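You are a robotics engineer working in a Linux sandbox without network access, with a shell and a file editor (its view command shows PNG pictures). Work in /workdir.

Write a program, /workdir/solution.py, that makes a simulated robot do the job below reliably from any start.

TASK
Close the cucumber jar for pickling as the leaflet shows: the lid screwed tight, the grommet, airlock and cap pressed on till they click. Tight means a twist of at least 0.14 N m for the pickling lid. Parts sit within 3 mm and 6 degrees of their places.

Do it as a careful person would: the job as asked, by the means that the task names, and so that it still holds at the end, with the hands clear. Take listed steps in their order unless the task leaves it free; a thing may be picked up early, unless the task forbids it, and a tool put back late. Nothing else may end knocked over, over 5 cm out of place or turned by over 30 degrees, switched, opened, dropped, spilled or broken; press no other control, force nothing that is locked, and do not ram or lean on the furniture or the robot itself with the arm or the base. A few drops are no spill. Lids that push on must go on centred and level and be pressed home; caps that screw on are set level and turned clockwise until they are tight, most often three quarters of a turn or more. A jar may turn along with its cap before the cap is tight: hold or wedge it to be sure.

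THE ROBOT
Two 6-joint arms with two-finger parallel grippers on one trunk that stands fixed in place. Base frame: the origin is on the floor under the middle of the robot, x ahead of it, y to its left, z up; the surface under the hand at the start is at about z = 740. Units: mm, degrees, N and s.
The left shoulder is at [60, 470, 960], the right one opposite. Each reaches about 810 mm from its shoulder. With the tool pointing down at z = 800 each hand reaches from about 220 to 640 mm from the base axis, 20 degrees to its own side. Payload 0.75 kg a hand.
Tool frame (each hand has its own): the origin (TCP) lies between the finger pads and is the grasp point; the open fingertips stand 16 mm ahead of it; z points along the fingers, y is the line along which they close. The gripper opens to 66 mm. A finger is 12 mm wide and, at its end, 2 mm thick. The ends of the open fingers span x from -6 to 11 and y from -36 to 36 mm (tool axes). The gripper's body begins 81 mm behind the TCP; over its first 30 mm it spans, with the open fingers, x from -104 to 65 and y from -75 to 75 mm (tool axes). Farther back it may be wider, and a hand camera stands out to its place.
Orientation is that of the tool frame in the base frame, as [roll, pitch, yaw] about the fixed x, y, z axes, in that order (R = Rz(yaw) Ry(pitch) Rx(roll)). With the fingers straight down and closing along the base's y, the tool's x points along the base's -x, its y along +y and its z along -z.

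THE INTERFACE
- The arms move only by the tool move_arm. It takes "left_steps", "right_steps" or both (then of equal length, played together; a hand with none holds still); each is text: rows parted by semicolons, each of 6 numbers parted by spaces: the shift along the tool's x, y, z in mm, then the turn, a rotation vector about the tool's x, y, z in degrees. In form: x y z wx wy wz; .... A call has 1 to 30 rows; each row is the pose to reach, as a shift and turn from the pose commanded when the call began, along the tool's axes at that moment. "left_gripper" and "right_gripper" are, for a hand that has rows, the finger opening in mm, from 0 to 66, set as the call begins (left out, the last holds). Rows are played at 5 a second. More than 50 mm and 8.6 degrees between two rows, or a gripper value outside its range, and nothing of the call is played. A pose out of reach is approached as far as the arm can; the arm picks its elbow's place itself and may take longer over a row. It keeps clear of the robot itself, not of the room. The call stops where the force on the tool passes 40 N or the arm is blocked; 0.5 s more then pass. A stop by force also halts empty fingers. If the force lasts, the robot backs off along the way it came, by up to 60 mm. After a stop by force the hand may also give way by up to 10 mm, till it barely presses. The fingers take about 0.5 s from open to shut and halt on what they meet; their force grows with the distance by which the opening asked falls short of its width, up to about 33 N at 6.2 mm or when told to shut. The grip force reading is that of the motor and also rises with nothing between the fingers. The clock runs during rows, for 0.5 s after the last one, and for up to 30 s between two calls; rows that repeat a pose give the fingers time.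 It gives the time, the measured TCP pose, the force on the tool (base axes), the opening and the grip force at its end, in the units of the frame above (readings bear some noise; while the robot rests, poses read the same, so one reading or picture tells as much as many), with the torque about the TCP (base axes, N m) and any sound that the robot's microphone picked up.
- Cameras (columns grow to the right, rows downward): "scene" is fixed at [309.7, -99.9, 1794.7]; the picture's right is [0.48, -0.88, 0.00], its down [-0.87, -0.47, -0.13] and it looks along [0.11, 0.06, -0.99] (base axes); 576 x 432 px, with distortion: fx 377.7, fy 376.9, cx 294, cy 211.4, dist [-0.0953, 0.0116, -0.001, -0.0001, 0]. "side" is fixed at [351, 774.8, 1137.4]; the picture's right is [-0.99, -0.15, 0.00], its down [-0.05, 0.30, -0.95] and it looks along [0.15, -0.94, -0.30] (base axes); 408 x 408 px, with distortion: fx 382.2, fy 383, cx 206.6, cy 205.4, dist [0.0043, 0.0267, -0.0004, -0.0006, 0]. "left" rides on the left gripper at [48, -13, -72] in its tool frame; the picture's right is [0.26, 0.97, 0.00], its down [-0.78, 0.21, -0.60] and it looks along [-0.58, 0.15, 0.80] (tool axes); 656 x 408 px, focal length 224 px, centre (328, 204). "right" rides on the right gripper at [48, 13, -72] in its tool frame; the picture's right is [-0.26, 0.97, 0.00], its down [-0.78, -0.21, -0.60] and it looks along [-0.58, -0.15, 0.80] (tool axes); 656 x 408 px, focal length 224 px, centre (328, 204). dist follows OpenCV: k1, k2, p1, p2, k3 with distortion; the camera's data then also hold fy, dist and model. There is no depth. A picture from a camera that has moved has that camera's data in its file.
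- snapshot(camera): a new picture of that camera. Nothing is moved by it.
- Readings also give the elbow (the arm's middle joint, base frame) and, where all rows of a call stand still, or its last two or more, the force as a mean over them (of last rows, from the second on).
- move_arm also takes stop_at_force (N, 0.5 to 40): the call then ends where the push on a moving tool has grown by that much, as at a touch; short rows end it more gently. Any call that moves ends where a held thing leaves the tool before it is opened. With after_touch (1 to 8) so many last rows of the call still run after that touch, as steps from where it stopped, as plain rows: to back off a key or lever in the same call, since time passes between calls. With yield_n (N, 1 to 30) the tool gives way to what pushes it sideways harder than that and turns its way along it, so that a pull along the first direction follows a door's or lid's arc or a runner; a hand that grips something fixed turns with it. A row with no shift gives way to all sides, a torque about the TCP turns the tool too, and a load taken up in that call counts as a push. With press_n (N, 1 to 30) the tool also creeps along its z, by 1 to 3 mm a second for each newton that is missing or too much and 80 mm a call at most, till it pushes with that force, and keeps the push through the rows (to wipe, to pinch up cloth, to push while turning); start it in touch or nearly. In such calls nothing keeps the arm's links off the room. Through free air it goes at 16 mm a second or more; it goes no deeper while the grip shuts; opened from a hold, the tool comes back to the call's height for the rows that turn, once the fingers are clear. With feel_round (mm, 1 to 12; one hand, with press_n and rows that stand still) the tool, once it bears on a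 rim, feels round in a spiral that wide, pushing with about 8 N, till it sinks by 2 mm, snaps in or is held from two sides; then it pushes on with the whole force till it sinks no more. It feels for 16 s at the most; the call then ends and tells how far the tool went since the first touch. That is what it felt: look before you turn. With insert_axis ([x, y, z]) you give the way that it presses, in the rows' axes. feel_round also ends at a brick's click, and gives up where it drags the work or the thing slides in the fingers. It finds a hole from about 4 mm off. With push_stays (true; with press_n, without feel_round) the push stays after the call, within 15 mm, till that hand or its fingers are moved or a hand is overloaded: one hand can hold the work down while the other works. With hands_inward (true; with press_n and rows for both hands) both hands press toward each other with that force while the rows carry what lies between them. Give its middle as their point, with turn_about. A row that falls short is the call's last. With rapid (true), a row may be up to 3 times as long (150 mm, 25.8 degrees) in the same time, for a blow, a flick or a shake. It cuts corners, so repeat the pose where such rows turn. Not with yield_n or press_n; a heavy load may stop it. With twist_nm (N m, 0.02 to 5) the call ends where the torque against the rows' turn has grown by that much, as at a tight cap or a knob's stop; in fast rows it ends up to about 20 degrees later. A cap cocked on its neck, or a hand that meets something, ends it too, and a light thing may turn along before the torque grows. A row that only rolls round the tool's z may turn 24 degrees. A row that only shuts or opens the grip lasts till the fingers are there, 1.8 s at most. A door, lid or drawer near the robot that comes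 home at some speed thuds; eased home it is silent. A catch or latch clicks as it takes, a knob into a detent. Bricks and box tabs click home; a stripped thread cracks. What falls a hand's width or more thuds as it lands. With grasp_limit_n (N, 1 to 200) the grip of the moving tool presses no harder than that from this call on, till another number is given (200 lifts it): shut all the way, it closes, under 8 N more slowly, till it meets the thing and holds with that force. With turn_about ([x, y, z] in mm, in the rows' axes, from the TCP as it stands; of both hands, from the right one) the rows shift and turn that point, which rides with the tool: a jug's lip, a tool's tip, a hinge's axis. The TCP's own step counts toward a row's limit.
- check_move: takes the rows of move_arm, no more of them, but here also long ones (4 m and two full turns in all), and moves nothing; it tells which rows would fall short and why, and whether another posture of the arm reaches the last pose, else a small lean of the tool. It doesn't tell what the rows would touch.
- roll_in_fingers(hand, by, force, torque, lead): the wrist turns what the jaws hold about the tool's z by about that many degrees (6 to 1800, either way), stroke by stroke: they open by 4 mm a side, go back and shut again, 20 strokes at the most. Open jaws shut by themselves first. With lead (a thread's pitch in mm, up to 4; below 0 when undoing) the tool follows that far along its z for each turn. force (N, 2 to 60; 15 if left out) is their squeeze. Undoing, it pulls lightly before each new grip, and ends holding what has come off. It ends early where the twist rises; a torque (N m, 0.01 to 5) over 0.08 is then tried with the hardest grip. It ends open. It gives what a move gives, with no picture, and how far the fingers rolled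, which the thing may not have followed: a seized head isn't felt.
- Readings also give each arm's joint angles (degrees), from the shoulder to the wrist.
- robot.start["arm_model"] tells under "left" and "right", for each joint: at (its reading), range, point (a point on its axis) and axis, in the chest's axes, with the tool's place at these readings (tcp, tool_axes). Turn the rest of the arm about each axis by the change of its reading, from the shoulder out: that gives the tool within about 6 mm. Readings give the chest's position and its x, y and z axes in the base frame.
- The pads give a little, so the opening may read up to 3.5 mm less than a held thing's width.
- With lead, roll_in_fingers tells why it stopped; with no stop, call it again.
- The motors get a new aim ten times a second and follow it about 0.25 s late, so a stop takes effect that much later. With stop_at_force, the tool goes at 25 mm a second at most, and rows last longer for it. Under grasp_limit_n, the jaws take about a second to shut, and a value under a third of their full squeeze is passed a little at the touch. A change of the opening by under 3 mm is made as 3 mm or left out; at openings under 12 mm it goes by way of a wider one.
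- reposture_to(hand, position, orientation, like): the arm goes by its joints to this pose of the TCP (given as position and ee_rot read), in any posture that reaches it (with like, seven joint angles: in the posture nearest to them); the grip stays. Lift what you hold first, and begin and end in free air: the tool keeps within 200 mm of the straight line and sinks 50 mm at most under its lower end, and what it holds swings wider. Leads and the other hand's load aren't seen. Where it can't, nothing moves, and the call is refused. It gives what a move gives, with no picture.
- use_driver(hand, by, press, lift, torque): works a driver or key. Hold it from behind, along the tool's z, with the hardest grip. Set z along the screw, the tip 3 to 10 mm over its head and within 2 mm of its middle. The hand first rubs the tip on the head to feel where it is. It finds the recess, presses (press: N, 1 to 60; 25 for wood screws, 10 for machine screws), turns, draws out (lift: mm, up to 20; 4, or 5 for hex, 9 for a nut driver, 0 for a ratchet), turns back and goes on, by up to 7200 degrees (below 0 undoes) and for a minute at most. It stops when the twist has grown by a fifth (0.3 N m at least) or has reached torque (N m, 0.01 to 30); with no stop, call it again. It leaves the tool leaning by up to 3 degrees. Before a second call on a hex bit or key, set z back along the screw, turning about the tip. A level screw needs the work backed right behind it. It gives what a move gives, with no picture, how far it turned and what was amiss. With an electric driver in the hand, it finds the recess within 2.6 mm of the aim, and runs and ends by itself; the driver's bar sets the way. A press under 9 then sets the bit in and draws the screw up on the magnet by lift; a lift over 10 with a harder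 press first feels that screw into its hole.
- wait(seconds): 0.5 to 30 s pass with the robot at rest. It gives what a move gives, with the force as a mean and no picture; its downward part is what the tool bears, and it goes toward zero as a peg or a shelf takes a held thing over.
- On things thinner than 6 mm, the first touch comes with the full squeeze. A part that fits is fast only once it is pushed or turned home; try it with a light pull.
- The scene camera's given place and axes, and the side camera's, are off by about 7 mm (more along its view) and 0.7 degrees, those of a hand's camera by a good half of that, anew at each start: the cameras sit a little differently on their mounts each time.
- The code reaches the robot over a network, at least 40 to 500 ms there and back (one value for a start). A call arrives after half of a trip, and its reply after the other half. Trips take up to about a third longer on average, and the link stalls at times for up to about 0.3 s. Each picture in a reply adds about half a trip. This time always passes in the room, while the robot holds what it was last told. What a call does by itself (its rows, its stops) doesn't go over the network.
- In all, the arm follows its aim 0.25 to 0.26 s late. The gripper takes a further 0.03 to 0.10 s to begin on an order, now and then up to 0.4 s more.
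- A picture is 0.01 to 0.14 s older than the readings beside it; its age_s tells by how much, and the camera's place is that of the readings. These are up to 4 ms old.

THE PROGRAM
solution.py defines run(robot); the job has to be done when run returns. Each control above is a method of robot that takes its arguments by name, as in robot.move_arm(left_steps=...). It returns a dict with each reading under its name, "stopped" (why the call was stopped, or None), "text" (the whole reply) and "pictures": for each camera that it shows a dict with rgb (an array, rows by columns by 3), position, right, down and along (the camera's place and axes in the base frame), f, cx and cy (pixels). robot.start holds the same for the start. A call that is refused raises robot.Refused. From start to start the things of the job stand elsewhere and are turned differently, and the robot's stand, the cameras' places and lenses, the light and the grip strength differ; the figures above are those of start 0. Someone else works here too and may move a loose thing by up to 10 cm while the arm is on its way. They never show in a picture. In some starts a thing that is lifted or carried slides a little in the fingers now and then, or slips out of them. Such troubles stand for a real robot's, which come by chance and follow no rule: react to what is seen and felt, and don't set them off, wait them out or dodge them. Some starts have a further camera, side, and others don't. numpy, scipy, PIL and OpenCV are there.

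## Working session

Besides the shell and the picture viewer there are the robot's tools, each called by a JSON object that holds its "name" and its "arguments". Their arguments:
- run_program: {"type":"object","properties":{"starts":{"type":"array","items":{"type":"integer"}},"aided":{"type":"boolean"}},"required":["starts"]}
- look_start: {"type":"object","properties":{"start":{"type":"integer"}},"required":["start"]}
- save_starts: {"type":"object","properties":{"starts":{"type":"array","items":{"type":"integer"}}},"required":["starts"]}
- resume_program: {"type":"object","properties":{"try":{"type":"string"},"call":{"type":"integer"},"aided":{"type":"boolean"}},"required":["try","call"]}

Start 0 reads:
time_s: 0.0
left_position: [273.2, 95.8, 1061.3]
left_ee_rot: [179.0, -0.6, 179.8]
left_ft_force: [-0.1, 1.0, 0.2]
left_torque: [0.02, -0.01, -0.01]
left_grip_width: 65.9
left_grip_force: 0.1
left_joint angles: [60.3, 15.2, 0.0, 69.7, 0.1, 96.3, 60.1]
left_elbow: [127.0, 351.9, 1233.9]
right_position: [316.7, -156.2, 1034.5]
right_ee_rot: [-179.1, -0.8, -179.8]
right_ft_force: [0.3, 0.3, -0.1]
right_torque: [0.0, 0.0, 0.03]
right_grip_width: 65.9
right_grip_force: 0.0
right_joint angles: [50.7, 9.8, 0.0, 82.4, 0.0, 89.0, 50.4]
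right_elbow: [129.8, -385.1, 1245.0]
chest position: [0.1, 0.0, 960.0]
chest axes: [[1.0, 0.0, 0.0], [0.0, 1.0, 0.0], [0.0, 0.0, 1.0]]
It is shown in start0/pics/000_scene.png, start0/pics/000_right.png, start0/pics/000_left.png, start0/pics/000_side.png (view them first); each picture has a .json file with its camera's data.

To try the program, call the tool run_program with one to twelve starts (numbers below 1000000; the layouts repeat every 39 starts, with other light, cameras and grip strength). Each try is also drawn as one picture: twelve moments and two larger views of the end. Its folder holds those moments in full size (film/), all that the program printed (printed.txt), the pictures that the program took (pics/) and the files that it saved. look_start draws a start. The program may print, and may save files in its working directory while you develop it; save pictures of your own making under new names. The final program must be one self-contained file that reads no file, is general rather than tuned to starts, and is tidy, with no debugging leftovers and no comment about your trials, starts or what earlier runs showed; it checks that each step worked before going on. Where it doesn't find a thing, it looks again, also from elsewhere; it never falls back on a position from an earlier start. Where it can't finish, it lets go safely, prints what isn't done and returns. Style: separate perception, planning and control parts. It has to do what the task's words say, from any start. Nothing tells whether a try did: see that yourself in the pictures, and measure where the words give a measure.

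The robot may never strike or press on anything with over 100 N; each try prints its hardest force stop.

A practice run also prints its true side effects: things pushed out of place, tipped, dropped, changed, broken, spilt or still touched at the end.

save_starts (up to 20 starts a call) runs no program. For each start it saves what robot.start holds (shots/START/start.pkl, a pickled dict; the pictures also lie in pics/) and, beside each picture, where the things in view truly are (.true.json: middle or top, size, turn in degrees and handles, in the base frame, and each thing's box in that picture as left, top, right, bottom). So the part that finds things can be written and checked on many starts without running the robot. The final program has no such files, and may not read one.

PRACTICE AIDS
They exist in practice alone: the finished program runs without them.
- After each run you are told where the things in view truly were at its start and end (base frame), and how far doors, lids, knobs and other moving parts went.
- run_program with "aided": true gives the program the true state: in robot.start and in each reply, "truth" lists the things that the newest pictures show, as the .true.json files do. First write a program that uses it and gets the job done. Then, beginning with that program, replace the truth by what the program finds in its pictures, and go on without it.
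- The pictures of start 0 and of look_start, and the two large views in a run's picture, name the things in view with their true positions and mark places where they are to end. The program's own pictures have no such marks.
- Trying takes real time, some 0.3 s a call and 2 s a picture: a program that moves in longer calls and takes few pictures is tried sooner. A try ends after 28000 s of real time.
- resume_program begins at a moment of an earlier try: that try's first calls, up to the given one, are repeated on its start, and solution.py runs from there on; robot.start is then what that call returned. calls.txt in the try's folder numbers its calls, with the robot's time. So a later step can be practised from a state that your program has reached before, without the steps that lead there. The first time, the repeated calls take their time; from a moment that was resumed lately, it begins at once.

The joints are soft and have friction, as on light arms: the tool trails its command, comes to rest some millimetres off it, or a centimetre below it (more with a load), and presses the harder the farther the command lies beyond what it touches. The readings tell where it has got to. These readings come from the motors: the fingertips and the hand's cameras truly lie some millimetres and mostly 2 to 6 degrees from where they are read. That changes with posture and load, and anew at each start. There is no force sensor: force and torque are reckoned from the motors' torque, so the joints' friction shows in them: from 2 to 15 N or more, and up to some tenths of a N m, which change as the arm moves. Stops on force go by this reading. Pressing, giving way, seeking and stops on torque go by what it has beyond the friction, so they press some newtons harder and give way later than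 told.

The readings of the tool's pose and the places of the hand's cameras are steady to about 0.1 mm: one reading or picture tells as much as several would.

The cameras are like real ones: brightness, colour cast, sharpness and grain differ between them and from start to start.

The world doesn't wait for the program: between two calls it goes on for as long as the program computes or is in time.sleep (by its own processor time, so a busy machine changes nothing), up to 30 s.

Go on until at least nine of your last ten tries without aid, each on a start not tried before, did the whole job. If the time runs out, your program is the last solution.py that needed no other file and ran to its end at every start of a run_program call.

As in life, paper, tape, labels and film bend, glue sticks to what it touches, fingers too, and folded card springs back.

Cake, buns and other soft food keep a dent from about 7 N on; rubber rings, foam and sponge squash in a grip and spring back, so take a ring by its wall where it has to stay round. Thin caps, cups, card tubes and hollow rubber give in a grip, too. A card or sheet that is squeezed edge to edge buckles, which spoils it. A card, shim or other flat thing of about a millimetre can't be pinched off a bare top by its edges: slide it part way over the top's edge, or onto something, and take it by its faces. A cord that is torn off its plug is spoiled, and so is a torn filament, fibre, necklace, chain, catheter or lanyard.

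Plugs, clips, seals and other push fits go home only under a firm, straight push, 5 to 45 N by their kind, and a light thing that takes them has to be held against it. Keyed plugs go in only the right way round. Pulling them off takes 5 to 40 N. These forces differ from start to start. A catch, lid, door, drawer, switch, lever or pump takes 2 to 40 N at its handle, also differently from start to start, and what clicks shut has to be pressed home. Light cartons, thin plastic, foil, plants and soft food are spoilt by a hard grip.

```bash
cd /workdir; ls -laR . | head -50; for f in start0/pics/*.json; do echo $f; cat $f; echo; done; nproc; free -g; python3 -V; pip list 2>/dev/null
```

```text
.:
total 16
drwxr-xr-x  4 agent agent 4096 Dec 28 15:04 .
drwxr-xr-x 22 root  root  4096 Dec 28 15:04 ..
drwxr-xr-x  2 agent agent 4096 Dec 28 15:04 pics
drwxr-xr-x  3 agent agent 4096 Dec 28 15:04 start0

./pics:
total 8
drwxr-xr-x 2 agent agent 4096 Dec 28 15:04 .
drwxr-xr-x 4 agent agent 4096 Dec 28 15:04 ..

./start0:
total 12
drwxr-xr-x 3 agent agent 4096 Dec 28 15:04 .
drwxr-xr-x 4 agent agent 4096 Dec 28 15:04 ..
drwxr-xr-x 2 agent agent 4096 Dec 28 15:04 pics

./start0/pics:
total 1452
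drwxr-xr-x 2 agent agent   4096 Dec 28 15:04 .
drwxr-xr-x 3 agent agent   4096 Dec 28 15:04 ..
-rw-r--r-- 1 agent agent    194 Jan  1  1970 000_left.json
-rw-r--r-- 1 agent agent 396277 Jan  1  1970 000_left.png
-rw-r--r-- 1 agent agent    198 Jan  1  1970 000_right.json
-rw-r--r-- 1 agent agent 433885 Jan  1  1970 000_right.png
-rw-r--r-- 1 agent agent    274 Jan  1  1970 000_scene.json
-rw-r--r-- 1 agent agent 366190 Jan  1  1970 000_scene.png
-rw-r--r-- 1 agent agent    275 Jan  1  1970 000_side.json
-rw-r--r-- 1 agent agent 260542 Jan  1  1970 000_side.png
start0/pics/000_left.json
{"position": [225.1, 82.4, 1132.9], "right": [-0.2528, 0.9673, 0.0218], "down": [0.7829, 0.1913, 0.592], "along": [0.5685, 0.1667, -0.8056], "f": 223.9, "cx": 328.0, "cy": 204.0, "age_s": 0.034}
start0/pics/000_right.json
{"position": [269.1, -142.7, 1107.5], "right": [0.2527, 0.9674, -0.0172], "down": [0.7847, -0.1945, 0.5886], "along": [0.566, -0.1622, -0.8082], "f": 223.9, "cx": 328.0, "cy": 204.0, "age_s": 0.033}
start0/pics/000_scene.json
{"position": [309.7, -99.9, 1794.7], "right": [0.4761, -0.8794, 0.0], "down": [-0.872, -0.4721, -0.1297], "along": [0.1141, 0.0618, -0.9916], "f": 377.7, "cx": 294.0, "cy": 211.4, "fy": 376.9, "dist": [-0.0953, 0.0116, -0.001, -0.0001, 0], "model": "radial", "age_s": 0.093}
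start0/pics/000_side.json
{"position": [351.0, 774.8, 1137.4], "right": [-0.9881, -0.1539, 0.0], "down": [-0.0463, 0.2972, -0.9537], "along": [0.1468, -0.9423, -0.3008], "f": 382.2, "cx": 206.6, "cy": 205.4, "fy": 383.0, "dist": [0.0043, 0.0267, -0.0004, -0.0006, 0], "model": "radial", "age_s": 0.07}
2
               total        used        free      shared  buff/cache   available
Mem:               3           0           3           0           0           3
Swap:              0           0           0
Python 3.13.15
```

View /workdir/start0/pics/000_scene.png

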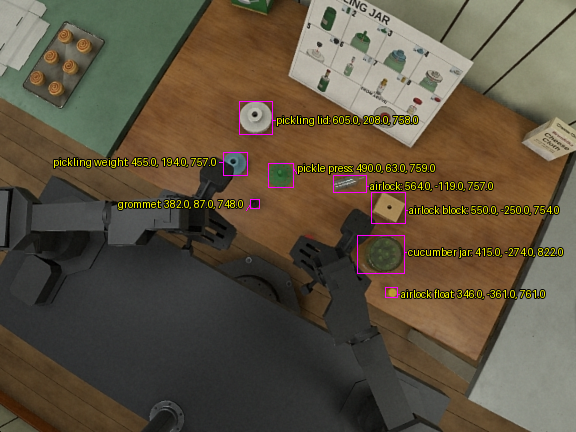

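View /workdir/start0/pics/000_right.png

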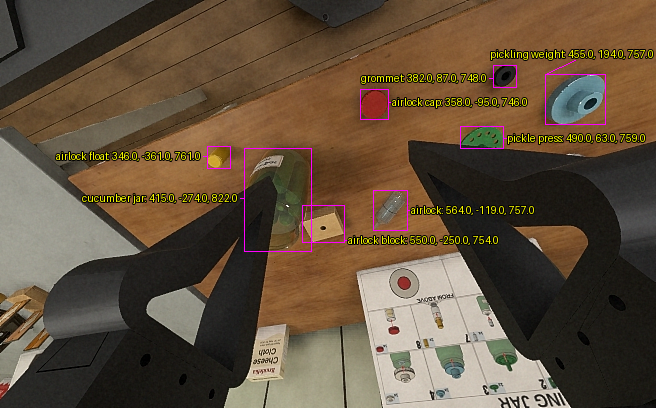

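View /workdir/start0/pics/000_left.png

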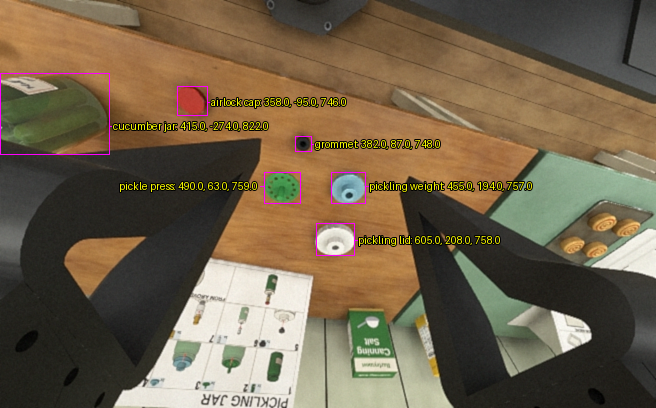

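View /workdir/start0/pics/000_side.png

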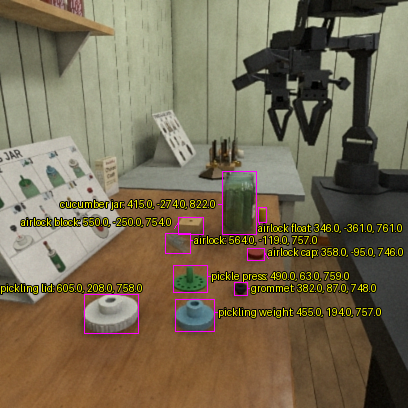

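{"name": "save_starts", "arguments": {"starts": [0,1,2,3,4,5,6,7,8,9,10,11,12,13,14,15,16,17,18,19]}}

```text
shots/0: start.pkl, pics/000_scene.true.json, pics/000_right.true.json, pics/000_left.true.json, pics/000_side.true.json
shots/1: start.pkl, pics/000_scene.true.json, pics/000_right.true.json, pics/000_left.true.json, pics/000_side.true.json
shots/2: start.pkl, pics/000_scene.true.json, pics/000_right.true.json, pics/000_left.true.json, pics/000_side.true.json
shots/3: start.pkl, pics/000_scene.true.json, pics/000_right.true.json, pics/000_left.true.json, pics/000_side.true.json
shots/4: start.pkl, pics/000_scene.true.json, pics/000_right.true.json, pics/000_left.true.json, pics/000_side.true.json
shots/5: start.pkl, pics/000_scene.true.json, pics/000_right.true.json, pics/000_left.true.json, pics/000_side.true.json
shots/6: start.pkl, pics/000_scene.true.json, pics/000_right.true.json, pics/000_left.true.json, pics/000_side.true.json
shots/7: start.pkl, pics/000_scene.true.json, pics/000_right.true.json, pics/000_left.true.json, pics/000_side.true.json
shots/8: start.pkl, pics/000_scene.true.json, pics/000_right.true.json, pics/000_left.true.json, pics/000_side.true.json
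shots/9: start.pkl, pics/000_scene.true.json, pics/000_right.true.json, pics/000_left.true.json, pics/000_side.true.json
shots/10: start.pkl, pics/000_scene.true.json, pics/000_right.true.json, pics/000_left.true.json, pics/000_side.true.json
shots/11: start.pkl, pics/000_scene.true.json, pics/000_right.true.json, pics/000_left.true.json, pics/000_side.true.json
shots/12: start.pkl, pics/000_scene.true.json, pics/000_right.true.json, pics/000_left.true.json, pics/000_side.true.json
shots/13: start.pkl, pics/000_scene.true.json, pics/000_right.true.json, pics/000_left.true.json, pics/000_side.true.json
shots/14: start.pkl, pics/000_scene.true.json, pics/000_right.true.json, pics/000_left.true.json, pics/000_side.true.json
shots/15: start.pkl, pics/000_scene.true.json, pics/000_right.true.json, pics/000_left.true.json, pics/000_side.true.json
shots/16: start.pkl, pics/000_scene.true.json, pics/000_right.true.json, pics/000_left.true.json, pics/000_side.true.json
shots/17: start.pkl, pics/000_scene.true.json, pics/000_right.true.json, pics/000_left.true.json, pics/000_side.true.json
shots/18: start.pkl, pics/000_scene.true.json, pics/000_right.true.json, pics/000_left.true.json, pics/000_side.true.json
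shots/19: start.pkl, pics/000_scene.true.json, pics/000_right.true.json, pics/000_left.true.json, pics/000_side.true.json
```

```bash
cd /workdir; ls -R shots | head -40; python3 -c "
import numpy, scipy, cv2, PIL; print(numpy.__version__, scipy.__version__, cv2.__version__, PIL.__version__)
import pkgutil; print([m.name for m in pkgutil.iter_modules() if not m.name.startswith('_')])"; which gcc g++ cc
```

```text
shots:
0
1
10
11
12
13
14
15
16
17
18
19
2
3
4
5
6
7
8
9

shots/0:
pics
start.pkl

shots/0/pics:
000_left.json
000_left.png
000_left.true.json
000_right.json
000_right.png
000_right.true.json
000_scene.json
000_scene.png
000_scene.true.json
000_side.json
000_side.png
000_side.true.json

2.3.5 1.16.1 4.12.0 12.3.0
['cv2', 'robot_link', 'abc', 'antigravity', 'argparse', 'ast', 'asyncio', 'base64', 'bdb', 'bisect', 'bz2', 'cProfile', 'calendar', 'cmd', 'code', 'codecs', 'codeop', 'collections', 'colorsys', 'compileall', 'concurrent', 'configparser', 'contextlib', 'contextvars', 'copy', 'copyreg', 'csv', 'ctypes', 'curses', 'dataclasses', 'datetime', 'dbm', 'decimal', 'difflib', 'dis', 'doctest', 'email', 'encodings', 'ensurepip', 'enum', 'filecmp', 'fileinput', 'fnmatch', 'fractions', 'ftplib', 'functools', 'genericpath', 'getopt', 'getpass', 'gettext', 'glob', 'graphlib', 'gzip', 'hashlib', 'heapq', 'hmac', 'html', 'http', 'idlelib', 'imaplib', 'importlib', 'inspect', 'io', 'ipaddress', 'json', 'keyword', 'linecache', 'locale', 'logging', 'lzma', 'mailbox', 'mimetypes', 'modulefinder', 'multiprocessing', 'netrc', 'ntpath', 'nturl2path', 'numbers', 'opcode', 'operator', 'optparse', 'os', 'pathlib', 'pdb', 'pickle', 'pickletools', 'pkgutil', 'platform', 'plistlib', 'poplib', 'posixpath', 'pprint', 'profile', 'pstats', 'pty', 'py_compile', 'pyclbr', 'pydoc', 'pydoc_data',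 'queue', 'quopri', 'random', 're', 'reprlib', 'rlcompleter', 'runpy', 'sched', 'secrets', 'selectors', 'shelve', 'shlex', 'shutil', 'signal', 'site', 'smtplib', 'socket', 'socketserver', 'sqlite3', 'sre_compile', 'sre_constants', 'sre_parse', 'ssl', 'stat', 'statistics', 'string', 'stringprep', 'struct', 'subprocess', 'symtable', 'sysconfig', 'tabnanny', 'tarfile', 'tempfile', 'test', 'textwrap', 'this', 'threading', 'timeit', 'tkinter', 'token', 'tokenize', 'tomllib', 'trace', 'traceback', 'tracemalloc', 'tty', 'turtle', 'turtledemo', 'types', 'typing', 'unittest', 'urllib', 'uuid', 'venv', 'warnings', 'wave', 'weakref', 'webbrowser', 'wsgiref', 'xml', 'xmlrpc', 'zipapp', 'zipfile', 'zipimport', 'zoneinfo', 'array', 'binascii', 'cmath', 'fcntl', 'grp', 'math', 'mmap', 'pyexpat', 'readline', 'resource', 'select', 'syslog', 'termios', 'unicodedata', 'xxlimited', 'xxlimited_35', 'xxsubtype', 'zlib', 'OpenGL', 'PIL', 'absl', 'etils', 'fsspec', 'glfw', 'importlib_resources', 'mujoco', 'numpy', 'scipy', 'typing_extensions', 'zipp']which: no gcc in (/usr/local/sbin:/usr/local/bin:/usr/sbin:/usr/bin:/sbin:/bin)
which: no g++ in (/usr/local/sbin:/usr/local/bin:/usr/sbin:/usr/bin:/sbin:/bin)
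which: no cc in (/usr/local/sbin:/usr/local/bin:/usr/sbin:/usr/bin:/sbin:/bin)
```

```bash
cd /workdir; cat shots/0/pics/000_scene.true.json; echo; cat shots/0/pics/000_right.true.json; echo; python3 -c "
import pickle
s=pickle.load(open('shots/0/start.pkl','rb'))
for k,v in s.items():
    if k=='pictures':
        for c,p in v.items(): print(c,{a:(b.shape if a=='rgb' else b) for a,b in p.items()})
    else: print(k,':',v)
"
```

```text
{"time_s": 0.0, "things": [{"name": "cucumber jar", "centre": [415.0, -274.0, 822.0], "size": [94.0, 94.0, 165.0], "yaw": -85.0, "tilt": 0, "foot_top_z": [740.0, 905.0], "box": [357, 235, 404, 273]}, {"name": "pickle press", "centre": [490.0, 63.0, 759.0], "size": [72.0, 72.0, 39.0], "yaw": -114.0, "tilt": 0, "foot_top_z": [740.0, 779.0], "box": [268, 163, 293, 187]}, {"name": "pickling weight", "centre": [455.0, 194.0, 757.0], "size": [68.0, 65.0, 34.0], "yaw": -97.0, "tilt": 0, "foot_top_z": [740.0, 774.0], "box": [223, 152, 247, 175]}, {"name": "airlock float", "centre": [346.0, -361.0, 761.0], "size": [23.0, 23.0, 42.0], "yaw": 143.0, "tilt": 0, "foot_top_z": [740.0, 782.0], "box": [385, 287, 397, 297]}, {"name": "pickling lid", "centre": [605.0, 208.0, 758.0], "size": [93.0, 93.0, 36.0], "yaw": 75.0, "tilt": 0, "foot_top_z": [740.0, 776.0], "box": [239, 101, 272, 134]}, {"name": "grommet", "centre": [382.0, 87.0, 748.0], "size": [26.0, 26.0, 17.0], "yaw": -148.0, "tilt": 0, "foot_top_z": [740.0, 757.0], "box": [250, 199, 259, 208]}, {"name": "airlock", "centre": [564.0, -119.0, 757.0], "size": [34.0, 34.0, 92.0], "yaw": 45.0, "tilt": 90, "foot_top_z": [737.0, 777.0], "box": [333, 175, 366, 192]}, {"name": "airlock cap", "centre": [358.0, -95.0, 746.0], "size": [40.0, 40.0, 12.0], "yaw": -89.0, "tilt": 0, "foot_top_z": [740.0, 752.0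]}, {"name": "airlock block", "centre": [550.0, -250.0, 754.0], "size": [70.0, 60.0, 28.0], "yaw": -90.0, "tilt": 0, "foot_top_z": [740.0, 768.0], "box": [371, 192, 405, 223]}]}
{"time_s": 0.0, "things": [{"name": "cucumber jar", "centre": [415.0, -274.0, 822.0], "size": [94.0, 94.0, 165.0], "yaw": -85.0, "tilt": 0, "foot_top_z": [740.0, 905.0], "box": [244, 148, 311, 251]}, {"name": "pickle press", "centre": [490.0, 63.0, 759.0], "size": [72.0, 72.0, 39.0], "yaw": -114.0, "tilt": 0, "foot_top_z": [740.0, 779.0], "box": [460, 126, 503, 148]}, {"name": "pickling weight", "centre": [455.0, 194.0, 757.0], "size": [68.0, 65.0, 34.0], "yaw": -97.0, "tilt": 0, "foot_top_z": [740.0, 774.0], "box": [545, 74, 605, 124]}, {"name": "airlock float", "centre": [346.0, -361.0, 761.0], "size": [23.0, 23.0, 42.0], "yaw": 143.0, "tilt": 0, "foot_top_z": [740.0, 782.0], "box": [207, 146, 230, 168]}, {"name": "pickling lid", "centre": [605.0, 208.0, 758.0], "size": [93.0, 93.0, 36.0], "yaw": 75.0, "tilt": 0, "foot_top_z": [740.0, 776.0]}, {"name": "grommet", "centre": [382.0, 87.0, 748.0], "size": [26.0, 26.0, 17.0], "yaw": -148.0, "tilt": 0, "foot_top_z": [740.0, 757.0], "box": [493, 65, 516, 87]}, {"name": "airlock", "centre": [564.0, -119.0, 757.0], "size": [34.0, 34.0, 92.0], "yaw": 45.0, "tilt": 90, "foot_top_z": [737.0, 777.0], "box": [373, 190, 407, 230]}, {"name": "airlock cap", "centre": [358.0, -95.0, 746.0], "size": [40.0, 40.0, 12.0], "yaw": -89.0, "tilt": 0, "foot_top_z": [740.0, 752.0], "box": [360, 89, 388, 119]}, {"name": "airlock block", "centre": [550.0, -250.0, 754.0], "size": [70.0, 60.0, 28.0], "yaw": -90.0, "tilt": 0, "foot_top_z": [740.0, 768.0], "box": [302, 205, 344, 242]}]}
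stopped : None
text : time_s: 0.0
left_position: [273.2, 95.8, 1061.3]
left_ee_rot: [179.0, -0.6, 179.8]
left_ft_force: [-0.1, 1.0, 0.2]
left_torque: [0.02, -0.01, -0.01]
left_grip_width: 65.9
left_grip_force: 0.1
left_joint angles: [60.3, 15.2, 0.0, 69.7, 0.1, 96.3, 60.1]
left_elbow: [127.0, 351.9, 1233.9]
right_position: [316.7, -156.2, 1034.5]
right_ee_rot: [-179.1, -0.8, -179.8]
right_ft_force: [0.3, 0.3, -0.1]
right_torque: [0.0, 0.0, 0.03]
right_grip_width: 65.9
right_grip_force: 0.0
right_joint angles: [50.7, 9.8, 0.0, 82.4, 0.0, 89.0, 50.4]
right_elbow: [129.8, -385.1, 1245.0]
chest position: [0.1, 0.0, 960.0]
chest axes: [[1.0, 0.0, 0.0], [0.0, 1.0, 0.0], [0.0, 0.0, 1.0]]
time_s : 0.0
left_position : [273.2, 95.8, 1061.3]
left_ee_rot : [179.0, -0.6, 179.8]
left_ft_force : [-0.1, 1.0, 0.2]
left_torque : [0.02, -0.01, -0.01]
left_grip_width : 65.9
left_grip_force : 0.1
left_joint angles : [60.3, 15.2, 0.0, 69.7, 0.1, 96.3, 60.1]
left_elbow : [127.0, 351.9, 1233.9]
right_position : [316.7, -156.2, 1034.5]
right_ee_rot : [-179.1, -0.8, -179.8]
right_ft_force : [0.3, 0.3, -0.1]
right_torque : [0.0, 0.0, 0.03]
right_grip_width : 65.9
right_grip_force : 0.0
right_joint angles : [50.7, 9.8, 0.0, 82.4, 0.0, 89.0, 50.4]
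right_elbow : [129.8, -385.1, 1245.0]
chest position : [0.1, 0.0, 960.0]
chest axes : [[1.0, 0.0, 0.0], [0.0, 1.0, 0.0], [0.0, 0.0, 1.0]]
scene {'position': array([ 309.7,  -99.9, 1794.7]), 'right': array([ 0.4761, -0.8794,  0.    ]), 'down': array([-0.872 , -0.4721, -0.1297]), 'along': array([ 0.1141,  0.0618, -0.9916]), 'f': 377.7, 'cx': 294.0, 'cy': 211.4, 'fy': 376.9, 'dist': array([-0.0953,  0.0116, -0.001 , -0.0001,  0.    ]), 'model': 'radial', 'age_s': 0.093, 'rgb': (432, 576, 3)}
right {'position': array([ 269.1, -142.7, 1107.5]), 'right': array([ 0.2527,  0.9674, -0.0172]), 'down': array([ 0.7847, -0.1945,  0.5886]), 'along': array([ 0.566 , -0.1622, -0.8082]), 'f': 223.9, 'cx': 328.0, 'cy': 204.0, 'age_s': 0.033, 'rgb': (408, 656, 3)}
left {'position': array([ 225.1,   82.4, 1132.9]), 'right': array([-0.2528,  0.9673,  0.0218]), 'down': array([0.7829, 0.1913, 0.592 ]), 'along': array([ 0.5685,  0.1667, -0.8056]), 'f': 223.9, 'cx': 328.0, 'cy': 204.0, 'age_s': 0.034, 'rgb': (408, 656, 3)}
side {'position': array([ 351. ,  774.8, 1137.4]), 'right': array([-0.9881, -0.1539,  0.    ]), 'down': array([-0.0463,  0.2972, -0.9537]), 'along': array([ 0.1468, -0.9423, -0.3008]), 'f': 382.2, 'cx': 206.6, 'cy': 205.4, 'fy': 383.0, 'dist': array([ 0.0043,  0.0267, -0.0004, -0.0006,  0.    ]), 'model': 'radial', 'age_s': 0.07, 'rgb': (408, 408, 3)}
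arm_model : {'left': {'at': [60.31, 15.18, 0.01, 69.68, 0.06, 96.34, 60.11], 'range': [[-175.0, 175.0], [-104.0, 70.0], [0.0, 0.0], [2.0, 178.0], [-175.0, 175.0], [-105.0, 126.0], [-175.0, 175.0]], 'point': [[60.0, 470.0, -48.0], [60.0, 470.0, 0.0], [60.0, 470.0, 0.0], [127.4, 351.8, 273.9], [226.0, 178.8, 291.9], [275.4, 92.3, 300.9], [274.2, 94.1, 196.1]], 'axis': [[0.0, 0.0, -1.0], [0.8687, 0.4954, 0.0], [0.0, 0.0, 0.0], [0.8687, 0.4954, 0.0], [-0.4934, 0.8652, -0.0897], [0.8687, 0.4953, -0.001], [0.0112, -0.0176, 0.9998]], 'slides': [False, False, False, False, False, False, False], 'tcp': [273.2, 95.8, 101.2], 'tool_axes': [[-0.9999, 0.0027, 0.0105], [0.0029, 0.9998, 0.0176], [-0.0104, 0.0176, -0.9998]]}, 'right': {'at': [50.7, 9.83, 0.0, 82.38, 0.05, 89.02, 50.45], 'range': [[-175.0, 175.0], [-104.0, 70.0], [0.0, 0.0], [2.0, 178.0], [-175.0, 175.0], [-105.0, 126.0], [-175.0, 175.0]], 'point': [[60.0, -470.0, -48.1], [60.0, -470.0, 0.0], [60.0, -470.0, 0.0], [129.6, -385.0, 285.4], [256.2, -230.3, 277.7], [319.5, -153.0, 273.9], [318.0, -154.7, 169.2]], 'axis': [[0.0, 0.0, 1.0], [-0.7739, 0.6334, 0.0], [0.0, 0.0, 0.0], [-0.7739, 0.6334, 0.0], [0.6329, 0.7733, -0.0385], [-0.7738, 0.6334, 0.0009], [-0.0142, -0.016, -0.9998]], 'slides': [False, False, False, False, False, False, False], 'tcp': [316.7, -156.2, 74.2], 'tool_axes': [[-0.9999, -0.0035, 0.0135], [-0.0037, 0.9999, -0.016], [-0.0134, -0.016, -0.9998]]}}
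```

{"name": "save_starts", "arguments": {"starts": [20,21,22,23,24,25,26,27,28,29,30,31,32,33,34,35,36,37,38]}}

```text
shots/20: start.pkl, pics/000_scene.true.json, pics/000_right.true.json, pics/000_left.true.json, pics/000_side.true.json
shots/21: start.pkl, pics/000_scene.true.json, pics/000_right.true.json, pics/000_left.true.json, pics/000_side.true.json
shots/22: start.pkl, pics/000_scene.true.json, pics/000_right.true.json, pics/000_left.true.json, pics/000_side.true.json
shots/23: start.pkl, pics/000_scene.true.json, pics/000_right.true.json, pics/000_left.true.json, pics/000_side.true.json
shots/24: start.pkl, pics/000_scene.true.json, pics/000_right.true.json, pics/000_left.true.json, pics/000_side.true.json
shots/25: start.pkl, pics/000_scene.true.json, pics/000_right.true.json, pics/000_left.true.json, pics/000_side.true.json
shots/26: start.pkl, pics/000_scene.true.json, pics/000_right.true.json, pics/000_left.true.json, pics/000_side.true.json
shots/27: start.pkl, pics/000_scene.true.json, pics/000_right.true.json, pics/000_left.true.json, pics/000_side.true.json
shots/28: start.pkl, pics/000_scene.true.json, pics/000_right.true.json, pics/000_left.true.json, pics/000_side.true.json
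shots/29: start.pkl, pics/000_scene.true.json, pics/000_right.true.json, pics/000_left.true.json, pics/000_side.true.json
shots/30: start.pkl, pics/000_scene.true.json, pics/000_right.true.json, pics/000_left.true.json, pics/000_side.true.json
shots/31: start.pkl, pics/000_scene.true.json, pics/000_right.true.json, pics/000_left.true.json, pics/000_side.true.json
shots/32: start.pkl, pics/000_scene.true.json, pics/000_right.true.json, pics/000_left.true.json, pics/000_side.true.json
shots/33: start.pkl, pics/000_scene.true.json, pics/000_right.true.json, pics/000_left.true.json, pics/000_side.true.json
shots/34: start.pkl, pics/000_scene.true.json, pics/000_right.true.json, pics/000_left.true.json, pics/000_side.true.json
shots/35: start.pkl, pics/000_scene.true.json, pics/000_right.true.json, pics/000_left.true.json, pics/000_side.true.json
shots/36: start.pkl, pics/000_scene.true.json, pics/000_right.true.json, pics/000_left.true.json, pics/000_side.true.json
shots/37: start.pkl, pics/000_scene.true.json, pics/000_right.true.json, pics/000_left.true.json, pics/000_side.true.json
shots/38: start.pkl, pics/000_scene.true.json, pics/000_right.true.json, pics/000_left.true.json, pics/000_side.true.json
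```

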